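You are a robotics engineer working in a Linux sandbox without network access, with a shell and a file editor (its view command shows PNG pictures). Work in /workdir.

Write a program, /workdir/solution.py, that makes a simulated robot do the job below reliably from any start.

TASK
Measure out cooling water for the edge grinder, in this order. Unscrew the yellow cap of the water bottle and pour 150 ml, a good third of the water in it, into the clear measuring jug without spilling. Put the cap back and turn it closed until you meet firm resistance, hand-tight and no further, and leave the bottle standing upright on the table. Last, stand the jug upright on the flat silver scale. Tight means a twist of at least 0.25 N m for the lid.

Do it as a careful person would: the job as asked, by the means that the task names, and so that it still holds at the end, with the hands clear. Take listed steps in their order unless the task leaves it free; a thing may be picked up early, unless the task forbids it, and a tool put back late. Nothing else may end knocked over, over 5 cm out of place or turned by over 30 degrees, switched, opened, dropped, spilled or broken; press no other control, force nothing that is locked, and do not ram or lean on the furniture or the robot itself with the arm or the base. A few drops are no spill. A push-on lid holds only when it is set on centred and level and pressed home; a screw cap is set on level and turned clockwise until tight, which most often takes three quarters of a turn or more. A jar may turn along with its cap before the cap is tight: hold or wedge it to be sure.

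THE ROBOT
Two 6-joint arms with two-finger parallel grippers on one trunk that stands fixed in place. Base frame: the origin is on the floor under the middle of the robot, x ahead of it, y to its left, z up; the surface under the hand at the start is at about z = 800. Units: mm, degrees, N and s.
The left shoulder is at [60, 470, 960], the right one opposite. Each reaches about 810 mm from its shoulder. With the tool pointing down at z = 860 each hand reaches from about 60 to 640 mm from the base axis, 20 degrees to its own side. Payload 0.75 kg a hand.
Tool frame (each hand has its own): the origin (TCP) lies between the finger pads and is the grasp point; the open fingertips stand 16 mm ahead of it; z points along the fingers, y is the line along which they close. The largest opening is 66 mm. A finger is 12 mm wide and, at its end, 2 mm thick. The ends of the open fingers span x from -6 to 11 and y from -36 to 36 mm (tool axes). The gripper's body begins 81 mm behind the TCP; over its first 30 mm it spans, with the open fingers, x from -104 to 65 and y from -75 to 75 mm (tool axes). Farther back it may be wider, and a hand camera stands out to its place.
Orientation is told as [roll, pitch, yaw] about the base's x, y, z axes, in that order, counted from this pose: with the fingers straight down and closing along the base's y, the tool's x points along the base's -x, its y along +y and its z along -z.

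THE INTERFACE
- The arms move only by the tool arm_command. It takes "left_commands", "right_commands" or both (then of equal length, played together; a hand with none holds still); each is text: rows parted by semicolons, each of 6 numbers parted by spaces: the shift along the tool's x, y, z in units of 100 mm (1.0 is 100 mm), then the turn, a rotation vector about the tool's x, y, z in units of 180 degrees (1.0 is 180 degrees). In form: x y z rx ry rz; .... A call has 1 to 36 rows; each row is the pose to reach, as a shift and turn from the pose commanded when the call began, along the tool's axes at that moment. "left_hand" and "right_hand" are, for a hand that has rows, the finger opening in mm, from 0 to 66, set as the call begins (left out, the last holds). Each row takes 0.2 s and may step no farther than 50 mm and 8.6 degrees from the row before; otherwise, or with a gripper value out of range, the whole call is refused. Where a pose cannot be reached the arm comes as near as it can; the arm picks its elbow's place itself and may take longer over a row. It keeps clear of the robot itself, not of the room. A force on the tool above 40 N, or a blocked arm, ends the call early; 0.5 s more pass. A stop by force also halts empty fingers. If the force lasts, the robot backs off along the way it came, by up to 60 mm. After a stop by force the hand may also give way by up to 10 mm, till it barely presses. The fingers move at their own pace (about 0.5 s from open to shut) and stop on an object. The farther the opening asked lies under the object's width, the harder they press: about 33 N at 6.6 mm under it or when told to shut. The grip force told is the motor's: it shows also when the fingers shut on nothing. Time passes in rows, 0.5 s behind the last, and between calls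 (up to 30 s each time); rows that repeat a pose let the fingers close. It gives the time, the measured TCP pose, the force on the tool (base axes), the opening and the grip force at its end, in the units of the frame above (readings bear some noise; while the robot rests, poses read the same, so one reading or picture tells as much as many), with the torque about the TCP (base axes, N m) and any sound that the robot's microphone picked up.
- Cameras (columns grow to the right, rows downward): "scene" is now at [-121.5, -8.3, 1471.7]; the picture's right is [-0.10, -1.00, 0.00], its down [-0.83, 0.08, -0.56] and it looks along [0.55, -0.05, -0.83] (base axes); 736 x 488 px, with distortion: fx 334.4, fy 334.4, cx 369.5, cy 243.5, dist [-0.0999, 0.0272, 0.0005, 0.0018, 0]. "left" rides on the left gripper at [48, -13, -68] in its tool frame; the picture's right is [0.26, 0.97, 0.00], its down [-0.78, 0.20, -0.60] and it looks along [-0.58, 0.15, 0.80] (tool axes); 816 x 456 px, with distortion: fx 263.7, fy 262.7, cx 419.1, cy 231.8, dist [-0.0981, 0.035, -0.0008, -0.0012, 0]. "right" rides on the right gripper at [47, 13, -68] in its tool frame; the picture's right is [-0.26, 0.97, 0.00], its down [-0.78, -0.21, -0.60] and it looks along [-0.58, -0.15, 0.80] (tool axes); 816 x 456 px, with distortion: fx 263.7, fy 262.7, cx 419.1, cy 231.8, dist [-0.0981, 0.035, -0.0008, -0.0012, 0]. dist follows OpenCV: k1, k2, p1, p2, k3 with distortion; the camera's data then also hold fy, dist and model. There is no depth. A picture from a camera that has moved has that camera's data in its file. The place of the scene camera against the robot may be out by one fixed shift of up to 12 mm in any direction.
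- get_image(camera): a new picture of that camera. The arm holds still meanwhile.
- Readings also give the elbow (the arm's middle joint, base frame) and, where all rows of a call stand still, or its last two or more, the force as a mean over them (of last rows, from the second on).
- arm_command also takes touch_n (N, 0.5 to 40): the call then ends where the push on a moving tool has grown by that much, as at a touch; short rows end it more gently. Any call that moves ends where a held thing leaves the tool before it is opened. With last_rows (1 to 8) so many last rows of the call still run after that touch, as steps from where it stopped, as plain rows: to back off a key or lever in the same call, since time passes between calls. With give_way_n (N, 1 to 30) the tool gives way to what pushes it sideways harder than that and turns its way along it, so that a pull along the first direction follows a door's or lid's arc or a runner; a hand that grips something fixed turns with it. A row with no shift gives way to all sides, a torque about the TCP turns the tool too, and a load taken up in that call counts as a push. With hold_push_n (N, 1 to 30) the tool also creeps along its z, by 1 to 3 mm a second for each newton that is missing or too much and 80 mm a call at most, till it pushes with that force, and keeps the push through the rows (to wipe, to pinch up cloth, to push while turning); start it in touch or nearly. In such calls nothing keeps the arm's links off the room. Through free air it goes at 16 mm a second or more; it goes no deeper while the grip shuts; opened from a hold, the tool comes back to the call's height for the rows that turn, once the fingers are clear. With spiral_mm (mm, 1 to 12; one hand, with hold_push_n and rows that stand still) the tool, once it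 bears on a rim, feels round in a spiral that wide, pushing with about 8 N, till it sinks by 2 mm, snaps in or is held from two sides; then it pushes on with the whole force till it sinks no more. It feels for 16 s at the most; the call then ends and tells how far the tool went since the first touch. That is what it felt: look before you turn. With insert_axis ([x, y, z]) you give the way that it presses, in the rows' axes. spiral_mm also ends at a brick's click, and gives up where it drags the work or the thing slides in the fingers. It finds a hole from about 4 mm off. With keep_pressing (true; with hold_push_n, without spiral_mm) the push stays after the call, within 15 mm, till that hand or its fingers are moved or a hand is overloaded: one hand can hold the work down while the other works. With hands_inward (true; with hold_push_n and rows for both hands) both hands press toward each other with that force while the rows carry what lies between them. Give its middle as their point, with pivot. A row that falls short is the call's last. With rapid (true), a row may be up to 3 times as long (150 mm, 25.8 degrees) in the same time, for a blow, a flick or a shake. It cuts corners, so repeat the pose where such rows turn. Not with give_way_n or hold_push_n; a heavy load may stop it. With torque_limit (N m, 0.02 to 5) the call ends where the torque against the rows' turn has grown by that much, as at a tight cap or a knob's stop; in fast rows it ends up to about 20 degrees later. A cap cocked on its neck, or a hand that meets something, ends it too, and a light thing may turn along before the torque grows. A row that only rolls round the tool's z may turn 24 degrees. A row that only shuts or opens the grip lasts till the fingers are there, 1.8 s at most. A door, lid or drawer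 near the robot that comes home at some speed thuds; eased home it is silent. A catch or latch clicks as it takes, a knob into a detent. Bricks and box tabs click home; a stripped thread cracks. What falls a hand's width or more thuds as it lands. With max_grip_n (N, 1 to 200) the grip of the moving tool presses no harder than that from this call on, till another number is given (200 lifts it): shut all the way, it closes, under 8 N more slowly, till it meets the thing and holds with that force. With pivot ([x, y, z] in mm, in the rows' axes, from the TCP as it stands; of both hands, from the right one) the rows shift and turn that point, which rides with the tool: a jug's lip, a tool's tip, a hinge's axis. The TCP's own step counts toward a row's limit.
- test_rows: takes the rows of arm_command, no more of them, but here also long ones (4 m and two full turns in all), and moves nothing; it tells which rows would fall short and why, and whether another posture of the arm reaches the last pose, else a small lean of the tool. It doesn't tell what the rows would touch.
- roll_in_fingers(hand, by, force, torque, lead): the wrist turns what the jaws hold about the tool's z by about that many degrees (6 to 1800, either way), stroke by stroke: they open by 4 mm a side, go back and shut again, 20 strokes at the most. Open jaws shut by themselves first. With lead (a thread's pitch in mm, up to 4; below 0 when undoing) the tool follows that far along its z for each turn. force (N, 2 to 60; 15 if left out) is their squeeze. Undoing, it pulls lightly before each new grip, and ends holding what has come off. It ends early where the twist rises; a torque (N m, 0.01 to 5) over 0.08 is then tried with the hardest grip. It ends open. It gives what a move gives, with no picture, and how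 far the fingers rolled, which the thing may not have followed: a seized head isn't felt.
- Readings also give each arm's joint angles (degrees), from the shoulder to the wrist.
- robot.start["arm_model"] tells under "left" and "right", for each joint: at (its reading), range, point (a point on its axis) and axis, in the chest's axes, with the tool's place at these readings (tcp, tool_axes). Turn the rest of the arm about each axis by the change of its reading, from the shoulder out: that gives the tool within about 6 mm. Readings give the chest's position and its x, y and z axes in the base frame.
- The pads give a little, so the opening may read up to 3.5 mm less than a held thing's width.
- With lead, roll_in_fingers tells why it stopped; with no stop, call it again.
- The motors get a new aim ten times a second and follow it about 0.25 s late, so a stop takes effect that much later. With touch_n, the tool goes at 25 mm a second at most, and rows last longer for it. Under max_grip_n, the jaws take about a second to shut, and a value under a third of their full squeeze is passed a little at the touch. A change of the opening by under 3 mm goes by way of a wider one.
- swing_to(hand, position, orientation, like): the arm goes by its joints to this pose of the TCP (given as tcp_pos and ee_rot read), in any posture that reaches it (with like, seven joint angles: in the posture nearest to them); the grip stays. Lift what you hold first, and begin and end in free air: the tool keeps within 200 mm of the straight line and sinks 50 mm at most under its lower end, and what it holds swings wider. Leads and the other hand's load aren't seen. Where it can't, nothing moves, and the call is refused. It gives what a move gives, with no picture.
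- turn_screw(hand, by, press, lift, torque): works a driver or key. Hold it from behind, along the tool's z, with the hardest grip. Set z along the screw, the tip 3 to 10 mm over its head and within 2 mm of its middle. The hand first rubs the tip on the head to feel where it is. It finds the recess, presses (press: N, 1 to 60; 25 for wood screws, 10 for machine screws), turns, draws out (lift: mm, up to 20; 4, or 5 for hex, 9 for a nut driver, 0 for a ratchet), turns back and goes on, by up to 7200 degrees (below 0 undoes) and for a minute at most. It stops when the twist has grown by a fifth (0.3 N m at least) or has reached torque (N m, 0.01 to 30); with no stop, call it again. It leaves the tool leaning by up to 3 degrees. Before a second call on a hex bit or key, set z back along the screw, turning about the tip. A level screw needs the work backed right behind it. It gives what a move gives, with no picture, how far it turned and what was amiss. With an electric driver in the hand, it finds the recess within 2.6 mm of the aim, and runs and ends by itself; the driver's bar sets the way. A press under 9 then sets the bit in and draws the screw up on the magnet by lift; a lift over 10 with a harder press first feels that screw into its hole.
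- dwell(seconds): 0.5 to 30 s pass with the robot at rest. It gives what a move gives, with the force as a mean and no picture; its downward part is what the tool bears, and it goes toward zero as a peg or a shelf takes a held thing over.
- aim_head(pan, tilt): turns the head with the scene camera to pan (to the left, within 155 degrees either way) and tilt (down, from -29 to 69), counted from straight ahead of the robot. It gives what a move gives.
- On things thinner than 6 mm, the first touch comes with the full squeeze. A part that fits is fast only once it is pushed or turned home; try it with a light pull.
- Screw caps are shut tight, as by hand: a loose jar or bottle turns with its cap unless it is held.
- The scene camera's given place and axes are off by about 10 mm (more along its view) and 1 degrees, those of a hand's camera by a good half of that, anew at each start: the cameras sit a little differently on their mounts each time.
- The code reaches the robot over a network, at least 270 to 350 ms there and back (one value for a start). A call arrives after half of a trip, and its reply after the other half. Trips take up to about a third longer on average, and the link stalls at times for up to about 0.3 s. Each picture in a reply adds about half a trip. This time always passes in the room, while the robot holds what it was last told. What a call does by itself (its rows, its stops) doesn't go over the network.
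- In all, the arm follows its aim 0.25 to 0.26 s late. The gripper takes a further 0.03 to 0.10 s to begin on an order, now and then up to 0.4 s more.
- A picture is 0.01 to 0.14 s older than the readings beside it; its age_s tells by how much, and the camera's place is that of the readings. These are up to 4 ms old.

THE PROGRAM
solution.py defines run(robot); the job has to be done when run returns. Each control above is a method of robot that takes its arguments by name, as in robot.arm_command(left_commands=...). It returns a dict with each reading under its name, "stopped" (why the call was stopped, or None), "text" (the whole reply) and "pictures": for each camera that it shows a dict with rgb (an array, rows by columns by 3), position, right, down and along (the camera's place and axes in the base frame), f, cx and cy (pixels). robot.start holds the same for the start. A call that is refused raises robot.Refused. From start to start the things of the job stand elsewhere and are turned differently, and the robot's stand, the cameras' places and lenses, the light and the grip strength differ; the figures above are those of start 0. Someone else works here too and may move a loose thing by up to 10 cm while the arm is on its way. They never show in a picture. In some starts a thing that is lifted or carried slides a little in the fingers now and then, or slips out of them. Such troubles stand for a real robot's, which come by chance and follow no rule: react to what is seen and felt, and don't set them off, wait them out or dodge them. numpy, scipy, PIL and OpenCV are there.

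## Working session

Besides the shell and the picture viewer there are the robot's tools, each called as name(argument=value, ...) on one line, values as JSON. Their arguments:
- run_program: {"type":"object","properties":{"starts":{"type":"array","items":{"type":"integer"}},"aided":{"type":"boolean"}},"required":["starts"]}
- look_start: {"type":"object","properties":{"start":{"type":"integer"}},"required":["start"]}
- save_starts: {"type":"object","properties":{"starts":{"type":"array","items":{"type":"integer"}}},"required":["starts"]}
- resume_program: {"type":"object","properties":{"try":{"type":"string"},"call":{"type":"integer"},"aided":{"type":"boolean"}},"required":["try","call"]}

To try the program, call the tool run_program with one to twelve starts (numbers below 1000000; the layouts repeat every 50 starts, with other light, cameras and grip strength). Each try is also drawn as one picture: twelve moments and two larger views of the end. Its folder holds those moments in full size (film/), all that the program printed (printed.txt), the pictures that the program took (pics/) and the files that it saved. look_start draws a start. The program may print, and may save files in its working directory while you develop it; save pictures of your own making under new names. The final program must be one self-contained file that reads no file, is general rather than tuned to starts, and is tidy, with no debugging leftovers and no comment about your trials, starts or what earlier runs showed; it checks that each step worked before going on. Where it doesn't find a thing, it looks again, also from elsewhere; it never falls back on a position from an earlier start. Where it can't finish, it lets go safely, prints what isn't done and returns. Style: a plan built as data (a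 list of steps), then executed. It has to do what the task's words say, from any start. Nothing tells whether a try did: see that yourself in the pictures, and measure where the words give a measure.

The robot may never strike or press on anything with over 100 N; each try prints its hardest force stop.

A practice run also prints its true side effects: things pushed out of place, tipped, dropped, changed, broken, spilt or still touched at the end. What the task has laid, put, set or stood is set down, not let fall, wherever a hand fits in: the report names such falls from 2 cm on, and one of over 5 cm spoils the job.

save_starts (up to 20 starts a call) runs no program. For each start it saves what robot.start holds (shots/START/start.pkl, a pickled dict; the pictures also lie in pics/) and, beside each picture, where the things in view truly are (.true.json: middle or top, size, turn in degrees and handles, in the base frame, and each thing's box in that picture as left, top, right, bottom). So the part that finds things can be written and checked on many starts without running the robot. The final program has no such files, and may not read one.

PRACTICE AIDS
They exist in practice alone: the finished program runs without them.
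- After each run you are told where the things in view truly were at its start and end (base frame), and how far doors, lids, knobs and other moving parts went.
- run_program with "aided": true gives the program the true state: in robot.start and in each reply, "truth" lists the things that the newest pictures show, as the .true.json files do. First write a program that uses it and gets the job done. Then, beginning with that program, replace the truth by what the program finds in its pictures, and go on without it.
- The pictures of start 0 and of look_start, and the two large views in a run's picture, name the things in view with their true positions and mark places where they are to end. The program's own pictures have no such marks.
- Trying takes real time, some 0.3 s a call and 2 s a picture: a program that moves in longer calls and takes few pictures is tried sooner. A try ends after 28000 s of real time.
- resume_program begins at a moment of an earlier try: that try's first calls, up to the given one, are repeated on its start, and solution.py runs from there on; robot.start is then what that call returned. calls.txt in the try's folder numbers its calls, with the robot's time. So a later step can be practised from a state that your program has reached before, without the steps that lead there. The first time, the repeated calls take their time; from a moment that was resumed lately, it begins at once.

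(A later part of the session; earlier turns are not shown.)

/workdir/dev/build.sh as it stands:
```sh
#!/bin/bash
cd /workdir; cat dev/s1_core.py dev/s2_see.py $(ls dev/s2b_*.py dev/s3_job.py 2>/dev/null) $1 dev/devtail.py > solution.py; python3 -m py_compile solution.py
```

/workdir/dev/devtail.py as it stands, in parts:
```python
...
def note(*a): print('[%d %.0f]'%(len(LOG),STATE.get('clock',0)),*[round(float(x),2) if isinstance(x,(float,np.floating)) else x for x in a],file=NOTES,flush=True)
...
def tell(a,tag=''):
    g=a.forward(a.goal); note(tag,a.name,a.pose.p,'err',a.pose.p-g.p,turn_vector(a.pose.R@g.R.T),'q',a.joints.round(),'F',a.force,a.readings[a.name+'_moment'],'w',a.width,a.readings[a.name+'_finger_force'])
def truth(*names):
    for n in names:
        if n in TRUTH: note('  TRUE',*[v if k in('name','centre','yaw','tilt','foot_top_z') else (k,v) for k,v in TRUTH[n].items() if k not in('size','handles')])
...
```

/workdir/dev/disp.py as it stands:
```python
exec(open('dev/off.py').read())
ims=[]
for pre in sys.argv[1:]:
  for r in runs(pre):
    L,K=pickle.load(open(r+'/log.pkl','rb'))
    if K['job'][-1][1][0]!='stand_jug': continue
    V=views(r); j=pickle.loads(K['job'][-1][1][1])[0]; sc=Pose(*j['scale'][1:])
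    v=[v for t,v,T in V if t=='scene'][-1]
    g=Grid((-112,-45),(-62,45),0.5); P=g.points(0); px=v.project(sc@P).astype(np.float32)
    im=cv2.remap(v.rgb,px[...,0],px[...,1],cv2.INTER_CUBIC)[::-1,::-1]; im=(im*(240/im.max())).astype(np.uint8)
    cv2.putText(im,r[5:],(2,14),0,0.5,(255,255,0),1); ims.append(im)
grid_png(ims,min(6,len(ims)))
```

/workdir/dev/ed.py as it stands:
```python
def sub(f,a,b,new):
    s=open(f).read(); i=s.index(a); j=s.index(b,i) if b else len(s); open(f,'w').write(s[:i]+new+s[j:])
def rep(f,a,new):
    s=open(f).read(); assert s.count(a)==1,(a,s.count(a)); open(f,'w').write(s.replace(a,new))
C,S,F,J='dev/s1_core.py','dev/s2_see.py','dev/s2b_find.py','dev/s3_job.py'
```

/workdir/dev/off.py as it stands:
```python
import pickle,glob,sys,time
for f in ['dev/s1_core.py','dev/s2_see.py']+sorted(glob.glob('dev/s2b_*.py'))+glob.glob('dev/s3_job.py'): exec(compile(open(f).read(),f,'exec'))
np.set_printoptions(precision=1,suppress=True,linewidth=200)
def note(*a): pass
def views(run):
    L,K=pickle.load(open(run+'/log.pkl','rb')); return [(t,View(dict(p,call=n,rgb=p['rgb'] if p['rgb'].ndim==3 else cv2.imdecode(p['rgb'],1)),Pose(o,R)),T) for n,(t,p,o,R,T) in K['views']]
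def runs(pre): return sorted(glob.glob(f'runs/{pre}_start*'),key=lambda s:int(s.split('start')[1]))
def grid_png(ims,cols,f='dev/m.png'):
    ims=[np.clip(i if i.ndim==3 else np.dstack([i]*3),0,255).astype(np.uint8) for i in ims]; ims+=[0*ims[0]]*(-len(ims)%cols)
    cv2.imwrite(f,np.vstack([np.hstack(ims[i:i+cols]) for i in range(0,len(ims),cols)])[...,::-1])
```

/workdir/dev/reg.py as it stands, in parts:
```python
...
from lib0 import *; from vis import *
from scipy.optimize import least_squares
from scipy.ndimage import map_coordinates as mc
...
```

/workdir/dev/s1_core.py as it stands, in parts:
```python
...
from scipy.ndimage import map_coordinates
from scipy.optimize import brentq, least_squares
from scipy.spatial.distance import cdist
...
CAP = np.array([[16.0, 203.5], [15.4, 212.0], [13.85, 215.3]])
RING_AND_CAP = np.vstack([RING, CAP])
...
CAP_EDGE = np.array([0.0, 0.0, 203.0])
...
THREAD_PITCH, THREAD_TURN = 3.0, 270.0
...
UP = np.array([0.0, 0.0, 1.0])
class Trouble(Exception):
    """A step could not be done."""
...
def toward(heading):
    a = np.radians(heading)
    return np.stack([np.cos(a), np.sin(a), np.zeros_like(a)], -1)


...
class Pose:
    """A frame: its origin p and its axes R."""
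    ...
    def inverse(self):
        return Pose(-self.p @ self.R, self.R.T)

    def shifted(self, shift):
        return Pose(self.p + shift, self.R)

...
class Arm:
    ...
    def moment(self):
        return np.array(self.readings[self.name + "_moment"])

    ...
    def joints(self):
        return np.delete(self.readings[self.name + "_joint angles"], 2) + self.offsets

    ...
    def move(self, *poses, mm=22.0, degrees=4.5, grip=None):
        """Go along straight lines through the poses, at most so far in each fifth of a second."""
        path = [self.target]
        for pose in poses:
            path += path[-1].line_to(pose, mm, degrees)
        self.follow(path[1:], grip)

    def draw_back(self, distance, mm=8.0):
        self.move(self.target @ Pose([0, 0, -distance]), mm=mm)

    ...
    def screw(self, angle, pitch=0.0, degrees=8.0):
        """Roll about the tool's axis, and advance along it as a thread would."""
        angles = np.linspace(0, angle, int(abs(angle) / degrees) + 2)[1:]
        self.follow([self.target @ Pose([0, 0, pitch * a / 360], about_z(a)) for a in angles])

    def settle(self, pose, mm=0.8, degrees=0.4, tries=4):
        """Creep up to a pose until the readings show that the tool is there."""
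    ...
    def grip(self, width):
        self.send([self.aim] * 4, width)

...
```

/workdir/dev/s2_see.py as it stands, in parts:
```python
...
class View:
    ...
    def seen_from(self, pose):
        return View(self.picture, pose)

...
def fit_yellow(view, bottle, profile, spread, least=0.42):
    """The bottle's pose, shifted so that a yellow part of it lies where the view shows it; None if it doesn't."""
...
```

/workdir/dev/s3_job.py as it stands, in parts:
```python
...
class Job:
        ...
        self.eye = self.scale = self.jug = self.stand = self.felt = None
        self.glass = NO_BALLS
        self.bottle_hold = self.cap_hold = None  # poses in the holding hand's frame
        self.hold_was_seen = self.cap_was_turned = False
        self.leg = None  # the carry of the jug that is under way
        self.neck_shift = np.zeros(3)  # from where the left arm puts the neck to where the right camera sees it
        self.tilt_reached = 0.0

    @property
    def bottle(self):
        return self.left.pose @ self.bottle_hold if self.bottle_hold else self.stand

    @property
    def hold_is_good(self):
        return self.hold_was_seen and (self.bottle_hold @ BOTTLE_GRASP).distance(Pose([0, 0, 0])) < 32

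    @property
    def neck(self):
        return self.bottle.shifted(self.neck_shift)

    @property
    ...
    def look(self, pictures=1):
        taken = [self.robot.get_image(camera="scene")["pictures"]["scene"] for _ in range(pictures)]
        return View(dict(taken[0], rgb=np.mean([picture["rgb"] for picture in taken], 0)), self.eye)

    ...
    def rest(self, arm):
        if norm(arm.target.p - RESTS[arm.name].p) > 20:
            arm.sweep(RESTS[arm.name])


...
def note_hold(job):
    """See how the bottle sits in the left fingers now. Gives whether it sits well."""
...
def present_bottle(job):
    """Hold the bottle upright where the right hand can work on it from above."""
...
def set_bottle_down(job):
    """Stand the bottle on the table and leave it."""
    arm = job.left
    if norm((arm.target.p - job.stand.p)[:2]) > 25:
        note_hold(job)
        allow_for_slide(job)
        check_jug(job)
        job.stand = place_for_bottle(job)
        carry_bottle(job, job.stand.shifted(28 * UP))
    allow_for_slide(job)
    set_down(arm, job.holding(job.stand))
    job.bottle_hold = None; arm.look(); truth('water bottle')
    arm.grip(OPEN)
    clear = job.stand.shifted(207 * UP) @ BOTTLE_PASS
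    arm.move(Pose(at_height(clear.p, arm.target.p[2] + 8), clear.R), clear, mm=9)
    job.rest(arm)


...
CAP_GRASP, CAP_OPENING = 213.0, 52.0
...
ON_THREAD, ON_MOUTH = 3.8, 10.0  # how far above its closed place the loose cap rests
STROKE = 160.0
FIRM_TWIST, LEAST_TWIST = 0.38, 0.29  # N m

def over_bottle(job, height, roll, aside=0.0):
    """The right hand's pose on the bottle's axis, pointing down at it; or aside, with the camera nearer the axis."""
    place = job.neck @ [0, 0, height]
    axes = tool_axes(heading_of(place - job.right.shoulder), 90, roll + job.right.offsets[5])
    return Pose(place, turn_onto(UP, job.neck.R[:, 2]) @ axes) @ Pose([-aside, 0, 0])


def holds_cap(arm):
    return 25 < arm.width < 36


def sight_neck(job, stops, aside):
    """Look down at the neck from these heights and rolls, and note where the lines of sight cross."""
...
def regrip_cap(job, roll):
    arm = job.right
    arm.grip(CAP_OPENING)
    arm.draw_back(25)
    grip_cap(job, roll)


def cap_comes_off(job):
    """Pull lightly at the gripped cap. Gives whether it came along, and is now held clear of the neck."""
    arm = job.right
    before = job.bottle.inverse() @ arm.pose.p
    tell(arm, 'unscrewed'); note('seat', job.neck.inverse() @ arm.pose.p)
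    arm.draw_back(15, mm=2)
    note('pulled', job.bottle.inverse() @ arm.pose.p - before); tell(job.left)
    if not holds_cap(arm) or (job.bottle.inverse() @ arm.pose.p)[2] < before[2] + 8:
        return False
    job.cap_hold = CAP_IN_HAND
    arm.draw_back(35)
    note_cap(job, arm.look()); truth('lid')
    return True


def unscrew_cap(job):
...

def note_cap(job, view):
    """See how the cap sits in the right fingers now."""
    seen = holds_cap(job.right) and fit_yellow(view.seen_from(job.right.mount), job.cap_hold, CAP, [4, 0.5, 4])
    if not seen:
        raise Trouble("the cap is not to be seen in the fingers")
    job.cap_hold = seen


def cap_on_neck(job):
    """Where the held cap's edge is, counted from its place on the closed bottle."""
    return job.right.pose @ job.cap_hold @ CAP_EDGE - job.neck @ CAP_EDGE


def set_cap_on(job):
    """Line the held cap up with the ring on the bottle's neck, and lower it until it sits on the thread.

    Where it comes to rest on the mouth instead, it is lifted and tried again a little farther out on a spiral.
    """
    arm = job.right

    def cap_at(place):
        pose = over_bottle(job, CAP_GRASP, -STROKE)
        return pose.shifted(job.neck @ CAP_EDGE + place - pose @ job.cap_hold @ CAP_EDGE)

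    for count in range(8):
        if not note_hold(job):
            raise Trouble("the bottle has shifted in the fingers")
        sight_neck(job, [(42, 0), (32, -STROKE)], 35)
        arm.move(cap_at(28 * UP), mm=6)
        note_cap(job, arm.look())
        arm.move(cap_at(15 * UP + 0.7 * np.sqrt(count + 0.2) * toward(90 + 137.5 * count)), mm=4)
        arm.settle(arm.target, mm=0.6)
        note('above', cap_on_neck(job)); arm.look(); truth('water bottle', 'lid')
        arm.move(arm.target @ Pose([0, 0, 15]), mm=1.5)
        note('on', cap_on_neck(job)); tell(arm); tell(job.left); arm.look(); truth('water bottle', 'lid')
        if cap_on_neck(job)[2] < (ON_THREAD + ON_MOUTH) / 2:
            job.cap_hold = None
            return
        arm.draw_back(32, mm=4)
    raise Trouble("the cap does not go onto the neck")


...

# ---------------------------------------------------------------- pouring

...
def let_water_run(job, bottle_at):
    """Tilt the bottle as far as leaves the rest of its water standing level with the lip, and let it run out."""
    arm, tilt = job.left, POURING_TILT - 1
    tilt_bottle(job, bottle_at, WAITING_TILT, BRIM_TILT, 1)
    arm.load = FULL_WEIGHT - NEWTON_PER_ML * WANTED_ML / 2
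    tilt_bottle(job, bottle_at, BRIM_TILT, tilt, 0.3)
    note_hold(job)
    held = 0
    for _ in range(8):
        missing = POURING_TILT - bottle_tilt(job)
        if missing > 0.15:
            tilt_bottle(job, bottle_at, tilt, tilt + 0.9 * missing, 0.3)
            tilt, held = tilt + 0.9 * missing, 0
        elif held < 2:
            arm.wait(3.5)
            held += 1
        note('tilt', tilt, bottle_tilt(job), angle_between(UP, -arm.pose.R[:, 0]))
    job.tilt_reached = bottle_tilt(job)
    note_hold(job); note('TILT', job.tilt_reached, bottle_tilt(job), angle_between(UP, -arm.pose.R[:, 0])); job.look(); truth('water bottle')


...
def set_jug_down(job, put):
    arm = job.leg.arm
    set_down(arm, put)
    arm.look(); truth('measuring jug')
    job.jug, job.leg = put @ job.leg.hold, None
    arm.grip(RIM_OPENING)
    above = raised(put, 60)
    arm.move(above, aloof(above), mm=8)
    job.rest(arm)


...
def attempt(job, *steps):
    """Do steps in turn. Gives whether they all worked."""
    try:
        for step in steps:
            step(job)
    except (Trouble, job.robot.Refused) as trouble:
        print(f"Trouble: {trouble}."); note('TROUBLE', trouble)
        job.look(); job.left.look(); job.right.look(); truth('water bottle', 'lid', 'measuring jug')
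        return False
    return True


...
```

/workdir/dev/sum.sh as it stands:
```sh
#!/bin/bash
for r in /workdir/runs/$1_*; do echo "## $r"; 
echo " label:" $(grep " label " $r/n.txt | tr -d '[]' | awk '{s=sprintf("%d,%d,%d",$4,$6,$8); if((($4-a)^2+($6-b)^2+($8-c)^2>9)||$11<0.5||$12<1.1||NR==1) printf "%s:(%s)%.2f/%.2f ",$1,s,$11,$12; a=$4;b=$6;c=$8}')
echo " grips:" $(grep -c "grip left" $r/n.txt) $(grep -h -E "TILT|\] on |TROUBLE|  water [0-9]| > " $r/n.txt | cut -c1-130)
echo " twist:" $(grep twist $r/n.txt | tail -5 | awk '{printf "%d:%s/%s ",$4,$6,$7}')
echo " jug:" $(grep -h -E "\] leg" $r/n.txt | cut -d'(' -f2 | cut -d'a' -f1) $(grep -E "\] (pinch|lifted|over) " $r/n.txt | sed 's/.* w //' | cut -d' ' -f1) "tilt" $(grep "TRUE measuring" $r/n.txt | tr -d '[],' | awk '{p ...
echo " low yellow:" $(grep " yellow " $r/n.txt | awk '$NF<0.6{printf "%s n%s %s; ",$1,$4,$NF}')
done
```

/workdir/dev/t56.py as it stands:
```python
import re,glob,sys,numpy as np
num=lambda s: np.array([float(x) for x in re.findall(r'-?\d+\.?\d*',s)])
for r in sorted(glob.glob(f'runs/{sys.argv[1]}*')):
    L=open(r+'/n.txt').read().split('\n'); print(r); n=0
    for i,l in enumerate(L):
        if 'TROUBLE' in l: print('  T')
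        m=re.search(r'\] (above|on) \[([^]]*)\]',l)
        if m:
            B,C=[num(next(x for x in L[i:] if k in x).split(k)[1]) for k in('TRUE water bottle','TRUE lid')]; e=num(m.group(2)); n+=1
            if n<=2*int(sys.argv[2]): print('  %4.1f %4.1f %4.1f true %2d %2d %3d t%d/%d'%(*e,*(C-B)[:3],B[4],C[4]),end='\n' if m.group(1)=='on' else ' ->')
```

run_program(starts=[22,23,25,63,54], aided=true)

```text
start 22: the program ran to its end; ended at 544 s after 220 calls; force stops 0; side effects: none; picture: runs/022_start22/film.png
truly, at the start (base frame, mm): water bottle middle [386.0, 46.0, 906.0], turned -27.0 degrees; measuring jug middle [620.0, 67.0, 872.0], turned 158.0 degrees; bench scale pan top [458.0, -140.0, 818.0], turned -90.0 degrees; lid middle [386.0, 46.0, 1010.0], turned -27.0 degrees; bench scale tare button middle [354.0, -195.0, 819.0], slid to -0.0 (shut 0.0, open 2.0); bench scale middle [440.0, -140.0, 809.0], turned -90.0 degrees; first square of the single glass strip middle [302.0, -297.0, 802.0], turned -91.0 degrees; second square of the single glass strip middle [411.0, -299.0, 802.0], turned -91.0 degrees
truly, at the end (base frame, mm): water bottle middle [416.0, 142.0, 906.0], turned -20.0 degrees; measuring jug middle [448.0, -123.0, 890.0], turned 132.0 degrees; bench scale pan top [458.0, -140.0, 818.0], turned -90.0 degrees; lid middle [416.0, 142.0, 1010.0], turned -167.0 degrees; single glass square middle [308.0, -467.0, 802.0], turned -83.0 degrees; first square of the single glass strip middle [302.0, -297.0, 802.0], turned -91.0 degrees; second square of the single glass strip middle [411.0, -299.0, 802.0], turned -91.0 degrees; bench scale tare button middle [354.0, -195.0, 819.0], slid to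 -0.0 (shut 0.0, open 2.0); top square of the stack middle [675.0, 365.0, 973.0], turned -89.0 degrees; stacked glass square middle [674.0, 367.0, 963.0], turned -90.0 degrees; stacked glass square middle [677.0, 365.0, 968.0], turned -90.0 degrees
truly, parts that move: bench scale tare button slides from 0 (shut) to 2 (open) mm: -0 at the start, -0 to -0 on the way, -0 at the end
cpu 41

start 23: the program ran to its end; ended at 541 s after 230 calls; force stops 0; side effects: none; picture: runs/022_start23/film.png
truly, at the start (base frame, mm): water bottle middle [520.0, 239.0, 906.0], turned -117.0 degrees; measuring jug middle [352.0, 106.0, 872.0], turned 125.0 degrees; bench scale pan top [408.0, -140.0, 818.0], turned -90.0 degrees; lid middle [520.0, 239.0, 1010.0], turned -117.0 degrees; single glass square middle [258.0, -467.0, 802.0], turned -83.0 degrees; first square of the single glass strip middle [252.0, -297.0, 802.0], turned -91.0 degrees; second square of the single glass strip middle [361.0, -299.0, 802.0], turned -91.0 degrees; top square of the stack middle [625.0, 366.0, 973.0], turned -89.0 degrees; stacked glass square middle [627.0, 365.0, 968.0], turned -90.0 degrees; stacked glass square middle [624.0, 367.0, 963.0], turned -90.0 degrees; stacked glass square middle [624.0, 366.0, 958.0], turned -90.0 degrees; stacked glass square middle [624.0, 364.0, 953.0], turned -89.0 degrees; stacked glass square middle [624.0, 365.0, 948.0], turned -89.0 degrees; stacked glass square middle [624.0, 366.0, 943.0], turned -89.0 degrees; stacked glass square middle [622.0, 365.0, 938.0], turned -89.0 degrees; third square of the single glass strip middle [470.0, -301.0, 802.0], turned -91.0 degrees
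truly, at the end (base frame, mm): water bottle middle [548.0, 160.0, 906.0], turned -144.0 degrees; measuring jug middle [415.0, -130.0, 890.0], turned 78.0 degrees; bench scale pan top [408.0, -140.0, 818.0], turned -90.0 degrees; single glass square middle [258.0, -467.0, 802.0], turned -83.0 degrees; first square of the single glass strip middle [252.0, -297.0, 802.0], turned -91.0 degrees; second square of the single glass strip middle [361.0, -299.0, 802.0], turned -91.0 degrees; lid middle [548.0, 160.0, 1010.0], turned 81.0 degrees; top square of the stack middle [625.0, 366.0, 973.0], turned -89.0 degrees; stacked glass square middle [627.0, 365.0, 968.0], turned -90.0 degrees; stacked glass square middle [624.0, 367.0, 963.0], turned -90.0 degrees; bench scale tare button middle [304.0, -195.0, 819.0], slid to -0.0 (shut 0.0, open 2.0); stacked glass square middle [624.0, 366.0, 958.0], turned -90.0 degrees; stacked glass square middle [624.0, 364.0, 953.0], turned -89.0 degrees; stacked glass square middle [624.0, 365.0, 948.0], turned -89.0 degrees; stacked glass square middle [624.0, 366.0, 943.0], turned -89.0 degrees; stacked glass square middle [622.0, 365.0, 938.0], turned -89.0 degrees
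truly, parts that move: bench scale tare button slides from 0 (shut) to 2 (open) mm: -0 at the start, -0 to -0 on the way, -0 at the end
cpu 42

start 25: the program ran to its end; ended at 689 s after 295 calls; force stops 0; side effects: none; picture: runs/022_start25/film.png
truly, at the start (base frame, mm): water bottle middle [318.0, 191.0, 906.0], turned -7.0 degrees; measuring jug middle [475.0, 20.0, 872.0], turned 0.0 degrees; bench scale pan top [408.0, -140.0, 818.0], turned -90.0 degrees; lid middle [318.0, 191.0, 1010.0], turned -7.0 degrees; single glass square middle [258.0, -467.0, 802.0], turned -83.0 degrees; first square of the single glass strip middle [252.0, -297.0, 802.0], turned -91.0 degrees; second square of the single glass strip middle [361.0, -299.0, 802.0], turned -91.0 degrees; top square of the stack middle [625.0, 366.0, 973.0], turned -89.0 degrees; stacked glass square middle [627.0, 365.0, 968.0], turned -90.0 degrees; stacked glass square middle [624.0, 367.0, 963.0], turned -90.0 degrees; stacked glass square middle [624.0, 366.0, 958.0], turned -90.0 degrees; stacked glass square middle [624.0, 364.0, 953.0], turned -89.0 degrees; stacked glass square middle [624.0, 365.0, 948.0], turned -89.0 degrees; stacked glass square middle [624.0, 366.0, 943.0], turned -89.0 degrees; stacked glass square middle [622.0, 365.0, 938.0], turned -89.0 degrees; third square of the single glass strip middle [470.0, -301.0, 802.0], turned -91.0 degrees
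truly, at the end (base frame, mm): water bottle middle [322.0, 189.0, 906.0], turned -7.0 degrees; measuring jug middle [422.0, -135.0, 890.0], turned 7.0 degrees; bench scale pan top [408.0, -140.0, 818.0], turned -90.0 degrees; lid middle [322.0, 189.0, 1010.0], turned 132.0 degrees; single glass square middle [258.0, -467.0, 802.0], turned -83.0 degrees; first square of the single glass strip middle [252.0, -297.0, 802.0], turned -91.0 degrees; second square of the single glass strip middle [361.0, -299.0, 802.0], turned -91.0 degrees; top square of the stack middle [625.0, 366.0, 973.0], turned -89.0 degrees; stacked glass square middle [627.0, 365.0, 968.0], turned -90.0 degrees; stacked glass square middle [624.0, 367.0, 963.0], turned -90.0 degrees; bench scale tare button middle [304.0, -195.0, 819.0], slid to -0.0 (shut 0.0, open 2.0); stacked glass square middle [624.0, 366.0, 958.0], turned -90.0 degrees; stacked glass square middle [624.0, 364.0, 953.0], turned -89.0 degrees; stacked glass square middle [624.0, 365.0, 948.0], turned -89.0 degrees; stacked glass square middle [624.0, 366.0, 943.0], turned -89.0 degrees; stacked glass square middle [622.0, 365.0, 938.0], turned -89.0 degrees
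truly, parts that move: bench scale tare button slides from 0 (shut) to 2 (open) mm: -0 at the start, -0 to -0 on the way, -0 at the end
cpu 46

start 63: the program ran to its end; ended at 570 s after 234 calls; force stops 0; side effects: none; picture: runs/022_start63/film.png
truly, at the start (base frame, mm): water bottle middle [436.0, 160.0, 906.0], turned -141.0 degrees; measuring jug middle [558.0, 24.0, 872.0], turned -179.0 degrees; bench scale pan top [458.0, -140.0, 818.0], turned -90.0 degrees; lid middle [436.0, 160.0, 1010.0], turned -141.0 degrees; bench scale tare button middle [354.0, -195.0, 819.0], slid to -0.0 (shut 0.0, open 2.0); bench scale middle [440.0, -140.0, 809.0], turned -90.0 degrees; first square of the single glass strip middle [302.0, -297.0, 802.0], turned -91.0 degrees; second square of the single glass strip middle [411.0, -299.0, 802.0], turned -91.0 degrees
truly, at the end (base frame, mm): water bottle middle [422.0, 226.0, 906.0], turned -135.0 degrees; measuring jug middle [439.0, -132.0, 890.0], turned 167.0 degrees; bench scale pan top [458.0, -140.0, 818.0], turned -90.0 degrees; lid middle [422.0, 226.0, 1010.0], turned 79.0 degrees; single glass square middle [308.0, -467.0, 802.0], turned -83.0 degrees; first square of the single glass strip middle [302.0, -297.0, 802.0], turned -91.0 degrees; second square of the single glass strip middle [411.0, -299.0, 802.0], turned -91.0 degrees; bench scale tare button middle [354.0, -195.0, 819.0], slid to -0.0 (shut 0.0, open 2.0)
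truly, parts that move: bench scale tare button slides from 0 (shut) to 2 (open) mm: -0 at the start, -0 to -0 on the way, -0 at the end
cpu 44

start 54: the program ran to its end; ended at 666 s after 272 calls; force stops 0; side effects: none; picture: runs/022_start54/film.png
truly, at the start (base frame, mm): water bottle middle [435.0, 17.0, 906.0], turned 15.0 degrees; measuring jug middle [567.0, 117.0, 872.0], turned 84.0 degrees; bench scale pan top [408.0, -140.0, 818.0], turned -90.0 degrees; lid middle [435.0, 17.0, 1010.0], turned 15.0 degrees; bench scale tare button middle [304.0, -195.0, 819.0], slid to -0.0 (shut 0.0, open 2.0); bench scale middle [390.0, -140.0, 809.0], turned -90.0 degrees; first square of the single glass strip middle [252.0, -297.0, 802.0], turned -91.0 degrees; second square of the single glass strip middle [361.0, -299.0, 802.0], turned -91.0 degrees
truly, at the end (base frame, mm): water bottle middle [324.0, 86.0, 906.0], turned 11.0 degrees; measuring jug middle [399.0, -125.0, 890.0], turned 97.0 degrees; bench scale pan top [408.0, -140.0, 818.0], turned -90.0 degrees; lid middle [324.0, 86.0, 1010.0], turned -128.0 degrees; single glass square middle [258.0, -467.0, 802.0], turned -83.0 degrees; first square of the single glass strip middle [252.0, -297.0, 802.0], turned -91.0 degrees; second square of the single glass strip middle [361.0, -299.0, 802.0], turned -91.0 degrees; top square of the stack middle [625.0, 366.0, 973.0], turned -89.0 degrees; stacked glass square middle [627.0, 365.0, 968.0], turned -90.0 degrees; stacked glass square middle [624.0, 367.0, 963.0], turned -90.0 degrees; stacked glass square middle [624.0, 366.0, 958.0], turned -90.0 degrees; stacked glass square middle [624.0, 364.0, 953.0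], turned -89.0 degrees; stacked glass square middle [624.0, 365.0, 948.0], turned -89.0 degrees; bench scale tare button middle [304.0, -195.0, 819.0], slid to -0.0 (shut 0.0, open 2.0); stacked glass square middle [624.0, 366.0, 943.0], turned -89.0 degrees; stacked glass square middle [622.0, 365.0, 938.0], turned -89.0 degrees
truly, parts that move: bench scale tare button slides from 0 (shut) to 2 (open) mm: -0 at the start, -0 to -0 on the way, -0 at the end
cpu 55
```

```bash
cd /workdir; python3 dev/t56.py 022 12; dev/sum.sh 022 | cut -c1-420; grep -h pulled runs/022*/n.txt; cat runs/022*/printed.txt; python3 dev/disp.py 022
```

```text
runs/022_start22
  -0.5 -1.9 14.7 true  0 -1 118 t0/1 ->  -1.1 -3.1  9.2 true -2 -3 113 t0/2
   1.6 -1.6 14.5 true  1 -1 118 t1/1 ->   1.0 -2.8  9.3 true  1 -3 113 t0/2
   0.4  0.2 15.2 true  0  1 119 t1/1 ->   0.2 -0.1  2.9 true -1  0 107 t0/0
runs/022_start23
   2.3 -2.5 14.9 true  2 -2 116 t0/1 ->   2.0 -2.1 10.9 true  1 -2 113 t0/1
  -0.2 -2.0 13.8 true  0 -2 116 t0/1 ->   0.4 -2.2 10.7 true  0 -3 113 t0/1
  -0.4 -0.2 13.6 true -1 -1 116 t0/1 ->   0.7  0.4  4.3 true  0  0 107 t0/0
runs/022_start25
   1.8  2.0 14.9 true  3  2 120 t1/0 ->   1.7  0.8  7.7 true  2  0 113 t0/1
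   2.5  0.3 14.7 true  3  1 121 t1/0 ->   1.4 -0.8  7.7 true  2 -1 113 t0/1
   0.2  0.3 14.2 true  1  1 120 t1/0 ->  -0.1 -0.8  7.3 true  0  0 113 t1/1
  -1.1 -1.7 15.6 true -1  0 121 t1/0 ->  -0.9 -1.1  7.1 true  0 -1 113 t1/1
   1.2 -0.3 15.0 true  1  1 121 t1/0 ->   0.4 -1.0  7.0 true  0  0 112 t1/1
  -0.2  0.8 14.8 true  0  2 120 t1/0 ->  -0.1 -0.1  2.4 true  0  1 107 t1/0
runs/022_start54
  -2.0  1.0 15.3 true -2  3 120 t1/1 ->  -2.0  0.7  8.5 true -2  2 113 t1/0
   0.5 -2.6 15.2 true  1  0 120 t1/1 ->   0.7 -3.2  8.6 true  0 -1 113 t1/1
   0.4  1.0 16.1 true  1  4 121 t1/1 ->   0.1 -0.3  2.0 true  0  3 107 t1/1
runs/022_start63
   2.1 -0.9 16.2 true  3 -1 120 t0/1 ->   2.0 -1.4 15.8 true  2 -3 119 t0/3
  -2.0  1.0 14.8 true -2  3 119 t1/0 ->  -2.2 -0.3  8.8 true -1  0 112 t1/2
   0.0  1.0 15.6 true  1  3 119 t1/1 ->   0.3 -1.2  2.8 true  0  1 106 t0/0
## /workdir/runs/022_start22
 label: 45:(-1,0,0)0.94/1.98 49:(5,-2,0)0.93/1.90 92:(5,-2,0)0.82/1.62 183:(14,-2,0)0.94/1.95
 grips: 1 [104 267] TILT 85.09 85.09 85.1 [125 322] on [-1.1 -3.1 9.2] [139 355] on [ 1. -2.8 9.3] [151 383] on [ 0.2 -0.1 2.9] [195 479] water 36 44.58
 twist: -27:0.24/-0.16 -23:0.32/-0.19 -19:0.41/-0.28 -15:0.45/-0.31 -11:0.51/-0.43
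 jug: 'left', 35, 1, 12, 0, 12.2 12.2 11.5 tilt 2@799 4@841 4@813 0@818
 low yellow: [38 n5 0.56;
## /workdir/runs/022_start23
 label: 45:(1,-1,0)0.87/1.49 50:(9,-2,0)0.92/1.79 115:(15,-3,1)0.96/1.70
 grips: 1 [108 266] TILT 85.08 85.07 85.08 [130 316] on [ 2. -2.1 10.9] [146 351] on [ 0.4 -2.2 10.7] [162 386] on [0.7 0.4 4.3] [205 480] water 36 60.27
 twist: -35:0.11/-0.03 -27:0.24/-0.18 -23:0.29/-0.26 -19:0.4/-0.3 -15:0.47/-0.36
 jug: 'right', 60, 1, 36, 0, 3.1 3.1 3.1 tilt 3@798 3@841 3@815 0@818
 low yellow: [38 n5 0.56;
## /workdir/runs/022_start25
 label: 45:(0,-3,0)0.92/1.90
 grips: 1 [105 263] TILT 85.0 85.0 85.01 [123 306] on [1.7 0.8 7.7] [139 341] on [ 1.4 -0.8 7.7] [153 373] on [-0.1 -0.8 7.3] [169 409] on [-0.9 -1.1 7.1] [185 444] on [ 0.4 -1. 7. ] [201 480] on [-0.1 -0.1 2.4] [270 629] water 36 60.27
 twist: 52:0.24/-0.14 56:0.3/-0.21 -55:0.38/-0.28 -51:0.43/-0.29 -47:0.47/-0.41
 jug: 'right', 60, -1, -24, 0, 3.1 3.1 3.1 tilt 3@797 3@844 4@816 0@818
 low yellow:
## /workdir/runs/022_start54
 label: 48:(1,0,0)0.92/1.99 55:(11,-5,-4)0.96/2.10 92:(15,-5,-9)0.68/1.26 127:(5,0,0)0.93/1.95 159:(8,-3,1)0.90/1.86 228:(4,-1,-3)0.92/1.74 232:(15,-3,1)0.82/1.54
 grips: 2 [152 389] TILT 85.09 85.09 85.09 [171 436] on [-2. 0.7 8.5] [184 466] on [ 0.7 -3.2 8.6] [200 501] on [ 0.1 -0.3 2. ] [245 598] water 35 63.61
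 twist: -27:0.16/-0.15 -23:0.25/-0.18 -19:0.34/-0.23 -15:0.44/-0.32 -11:0.55/-0.37
 jug: 'left', 42, -1, -36, 0, 10.1 10.4 10.4 tilt 1@799 1@844 2@816 0@818
 low yellow:
## /workdir/runs/022_start63
 label: 46:(2,-1,0)0.86/1.64
 grips: 1 [101 256] TILT 85.19 85.19 85.2 [122 310] on [ 2. -1.4 15.8] [136 343] on [-2.2 -0.3 8.8] [152 378] on [ 0.3 -1.2 2.8] [194 472] water 36 58.01
 twist: -35:0.12/-0.01 -27:0.27/-0.14 -23:0.3/-0.19 -19:0.42/-0.28 -15:0.49/-0.36
 jug: 'left', 35, 1, 24, 25, 'left', 35, 1, 24, 25, 11.8 11.8 11.8 tilt 0@800 1@800 1@845 2@817 0@818
 low yellow: [38 n5 0.42;
[61 143] pulled [ 0.8  0.5 -0.2]
[75 182] pulled [-0.5  0.2 13.2]
[156 398] pulled [0.4 0.2 0. ]
[63 148] pulled [0.5 0.1 0.3]
[81 193] pulled [-0.2  0.3 14.8]
[167 400] pulled [-0.4 -0.   0. ]
[61 143] pulled [ 0.5 -0.3 -0.2]
[76 183] pulled [ 0.   0.  13.2]
[206 495] pulled [-0.3  0.  -0.5]
[235 556] pulled [-0.  -0.1 -0. ]
[70 170] pulled [-0.  -0.6  0.5]
[84 208] pulled [ 0.4 -0.7 11.2]
[205 515] pulled [ 0.  -0.2  0.2]
[61 145] pulled [0.6 0.3 0.2]
[76 186] pulled [-0.3  1.2 13.6]
[157 393] pulled [-0.7 -0.2  0.1]
cpu 41
cpu 42
cpu 46
cpu 55
cpu 44
```

View /workdir/dev/m.png

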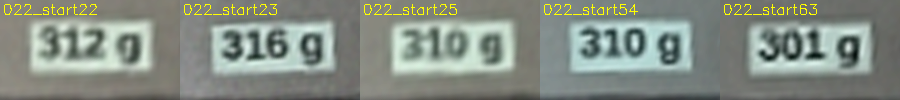

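```bash
cd /workdir && cat > /tmp/e.py <<'EOF'
exec(open('dev/ed.py').read())
sub(J,'def set_cap_on(','# ---------------------------------------------------------------- pouring','''def set_cap_on(job, aside):
    """Line the held cap up with the ring on the neck and lower it. Gives whether it sank onto the thread; else it is lifted."""
    arm = job.right

    def cap_at(place):
        pose = over_bottle(job, CAP_GRASP, -STROKE)
        return pose.shifted(job.neck @ CAP_EDGE + place - pose @ job.cap_hold @ CAP_EDGE)

    if not note_hold(job):
        raise Trouble("the bottle has shifted in the fingers")
    sight_neck(job, [(42, 0), (32, -STROKE)], 35)
    arm.move(cap_at(28 * UP), mm=6)
    note_cap(job)
    arm.move(cap_at(15 * UP + aside), mm=4)
    arm.settle(arm.target, mm=0.6)
    note('above', cap_on_neck(job)); peek(arm); truth('water bottle', 'lid')
    arm.move(arm.target @ Pose([0, 0, 15]), mm=1.5)
    note('on', cap_on_neck(job)); tell(arm); tell(job.left); peek(arm); truth('water bottle', 'lid')
    if cap_on_neck(job)[2] > (ON_THREAD + ON_MOUTH) / 2:
        arm.draw_back(32, mm=4)
        return False
    job.cap_hold = None
    return True


def twist(job):
    """The torque between cap and bottle, as both wrists feel it."""
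    return (job.right.moment[2] - job.left.moment[2]) / 2


def tighten_cap(job):
    """Turn the cap on, the last of the way in small steps, until it resists firmly. Gives False if it missed the thread."""
    arm, twists = job.right, []
    arm.screw(0.75 * THREAD_TURN, THREAD_PITCH)
    while len(twists) < 110:
        if arm.roll > STROKE:
            if cap_comes_off(job):
                return False
            regrip_cap(job, -60)
        arm.screw(4 if twists and twists[-1] > 0.15 else 8, THREAD_PITCH, degrees=4)
        twists.append(twist(job))
        note('twist', arm.roll, arm.joints[5] - arm.goal[5], arm.moment[2], job.left.moment[2], (job.neck.inverse() @ arm.pose.p))
        if len(twists) >= 4 and min(twists[-4:]) > LEAST_TWIST or min(twists[-2:]) > LEAST_TWIST and twists[-1] > FIRM_TWIST:
            return True
    raise Trouble("the cap does not get tight")


def close_bottle(job):
    """Screw the cap on. One that is left on the neck after some trouble is first taken off again."""
    arm = job.right
    unscrew_cap(job)
    present_bottle(job)
    if not any(set_cap_on(job, aside) and tighten_cap(job) for aside in CAP_SEARCH):
        raise Trouble("the cap does not go onto the neck")
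    arm.grip(CAP_OPENING)
    arm.draw_back(50)
    seen = fit_yellow(arm.look(), job.neck, RING_AND_CAP, [4, 4, 2], least=0.5); truth('water bottle', 'lid')
    job.rest(arm)
    if not seen:
        raise Trouble("the cap is not to be seen sitting level on the bottle")


''')
rep(J,"STROKE = 160.0\n","CAP_DRAG = np.array([0.0, -0.5, 0.0])  # how the soft arm gives way as the cap touches\nCAP_SEARCH = [0.7 * np.sqrt(k) * toward(137.5 * k - 45) - CAP_DRAG for k in range(8)]\nSTROKE = 160.0\n")
rep(J,"note_cap(job, arm.look()); truth('lid')","note_cap(job); truth('lid')")
sub(J,"def note_cap(","def cap_on_neck",'''def note_cap(job):
    """See how the cap sits in the right fingers now."""
    arm = job.right
    seen = holds_cap(arm) and fit_yellow(arm.look().seen_from(arm.mount), job.cap_hold, CAP, [4, 0.5, 4])
    if not seen:
        raise Trouble("the cap is not to be seen in the fingers")
    job.cap_hold = seen


''')
rep(J,"job.bottle_hold = None; arm.look(); truth","job.bottle_hold = None; peek(arm); truth")
rep(J,"job.look(); truth('water bottle')","peek(job); truth('water bottle')")
s=open(J).read().replace("arm.look(); truth('measuring jug')","peek(arm); truth('measuring jug')").replace("job.look(); job.left.look(); job.right.look(); truth","peek(job, job.left, job.right); truth"); open(J,'w').write(s)
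rep('dev/devtail.py',"def truth(*names):","def peek(*a):\n    for x in a: x.look()\ndef truth(*names):")
EOF
python3 /tmp/e.py && cat > dev/final.py <<'EOF'
# builds the tidy solution.py (or argv[1])
import ast,sys,re,builtins
src=''.join(open('dev/'+f).read() for f in('s1_core.py','s2_see.py','s2b_find.py','s3_job.py'))
lines=src.split('\n'); cuts=[]
for n in ast.walk(ast.parse(src)):
    dev=isinstance(n,ast.Expr) and isinstance(n.value,ast.Call) and getattr(n.value.func,'id','') in('note','tell','truth','peek','keep')
    dev|=isinstance(n,ast.Assign) and getattr(n.targets[0],'attr','')=='dbg'
    if dev: assert n.lineno==n.end_lineno; cuts.append((n.lineno-1,n.col_offset,n.end_col_offset))
for i,a,b in sorted(cuts,reverse=True): lines[i]=lines[i][:a]+lines[i][b:]
for i in sorted({c[0] for c in cuts},reverse=True):
    lines[i]=lines[i].rstrip('; ')
    if not lines[i]: del lines[i]
out=re.sub(r'\n+(# -----)',r'\n\n\n\1','\n'.join(lines)).rstrip()+'\n'
open(sys.argv[1] if len(sys.argv)>1 else 'solution.py','w').write(out)
T=ast.parse(out)
used={n.id for n in ast.walk(T) if isinstance(n,ast.Name) and isinstance(n.ctx,ast.Load)}; attrs={n.attr for n in ast.walk(T) if isinstance(n,ast.Attribute) and isinstance(n.ctx,ast.Load)}
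made={n.id for n in ast.walk(T) if isinstance(n,ast.Name) and isinstance(n.ctx,ast.Store)}|{n.name for n in ast.walk(T) if isinstance(n,(ast.FunctionDef,ast.ClassDef,ast.ExceptHandler))}|{n.arg for n in ast.walk(T) if isinstance(n,ast.arg)}|{(n.asname or n.name) for n in ast.walk(T) if isinstance(n,ast.alias)}
print('undefined',used-made-set(dir(builtins))); print('unused',made-used-attrs, {n.attr for n in ast.walk(T) if isinstance(n,ast.Attribute)}-attrs)
for f in ast.walk(T):
    if isinstance(f,ast.FunctionDef):
        u={n.id for n in ast.walk(f) if isinstance(n,ast.Name) and isinstance(n.ctx,ast.Load)}
        m={n.id for n in ast.walk(f) if isinstance(n,ast.Name) and isinstance(n.ctx,ast.Store)}|{n.arg for n in ast.walk(f) if isinstance(n,ast.arg)}
        if m-u-{'_'}: print('unused in',f.name,m-u)
print(len(out.split('\n')),'lines; longest',max(map(len,out.split('\n'))),'; over 130:',sum(len(l)>130 for l in out.split('\n')))
EOF
python3 dev/final.py /tmp/final.py; grep -n "look()$" /tmp/final.py; grep -n ";" /tmp/final.py | cut -c1-150; dev/build.sh
```

```text
undefined set()
unused {'_', 'force', 'run', '__matmul__', 'brentq', '__init__'} set()
unused in rest {'self'}
1727 lines; longest 139 ; over 130: 4
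1005:            yield arm.look()
1292:        view = job.right.look()
1640:            scene = job.look()
199:        """Joint angles for a pose; beyond its reach the arm is left stretched."""
318:        read as a force; where the arm was still following its rows at such a stop, it goes on.
328:            text = "; ".join(" ".join(f"{v:.5f}" for v in np.r_[s.p / 100, turn_vector(s.R) / 180]) for s in steps)
655:    """Find the joints' offsets and the cameras' true seats; gives the scene camera's true pose.
702:    """The bottle's pose, shifted so that a yellow part of it lies where the view shows it; None if it doesn't."""
748:    """The held bottle's pose in the tool's frame, by the blue stripes of its label; None if they don't show."""
777:    """The rim's radius at an angle from the handle; the spout lies opposite."""
951:    """The least gap that an arm and its load leave in these poses; far below zero where it cannot reach them."""
965:    """Pictures of the table from four postures, each with its joint readings; the steepest first."""
1022:    """The jug's pose as the views show it, if that is next to the given one; else None."""
1089:    """Bring the open left fingers round the cap; False if the bottle or the jug is no longer where it was."""
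1141:    """Have the bottle well in the left hand; where it has slid far in the fingers, put it down and take it anew."""
1275:    """The right hand's pose on the bottle's axis, pointing down at it; or aside, with the camera nearer the axis."""
1366:    """Line the held cap up with the ring on the neck and lower it. Gives whether it sank onto the thread; else it is lifted."""
1725:            print("Not done: " + "; ".join(name for name, _ in PLAN[number:]) + ".")
```

```bash
cd /workdir && cat > /tmp/e.py <<'EOF'
exec(open('dev/ed.py').read())
rep(C,"import brentq, least","import least")
rep(C,'''    @property
    def force(self):
        return np.array(self.readings[self.name + "_contact_force"])

''','')
rep('dev/devtail.py',"'F',a.force,","'F',np.array(a.readings[a.name+'_contact_force']),")
EOF
python3 /tmp/e.py; dev/build.sh; mkdir -p dev/v023; cp dev/s[123]*.py dev/v023/
```

```text
(no output)
```

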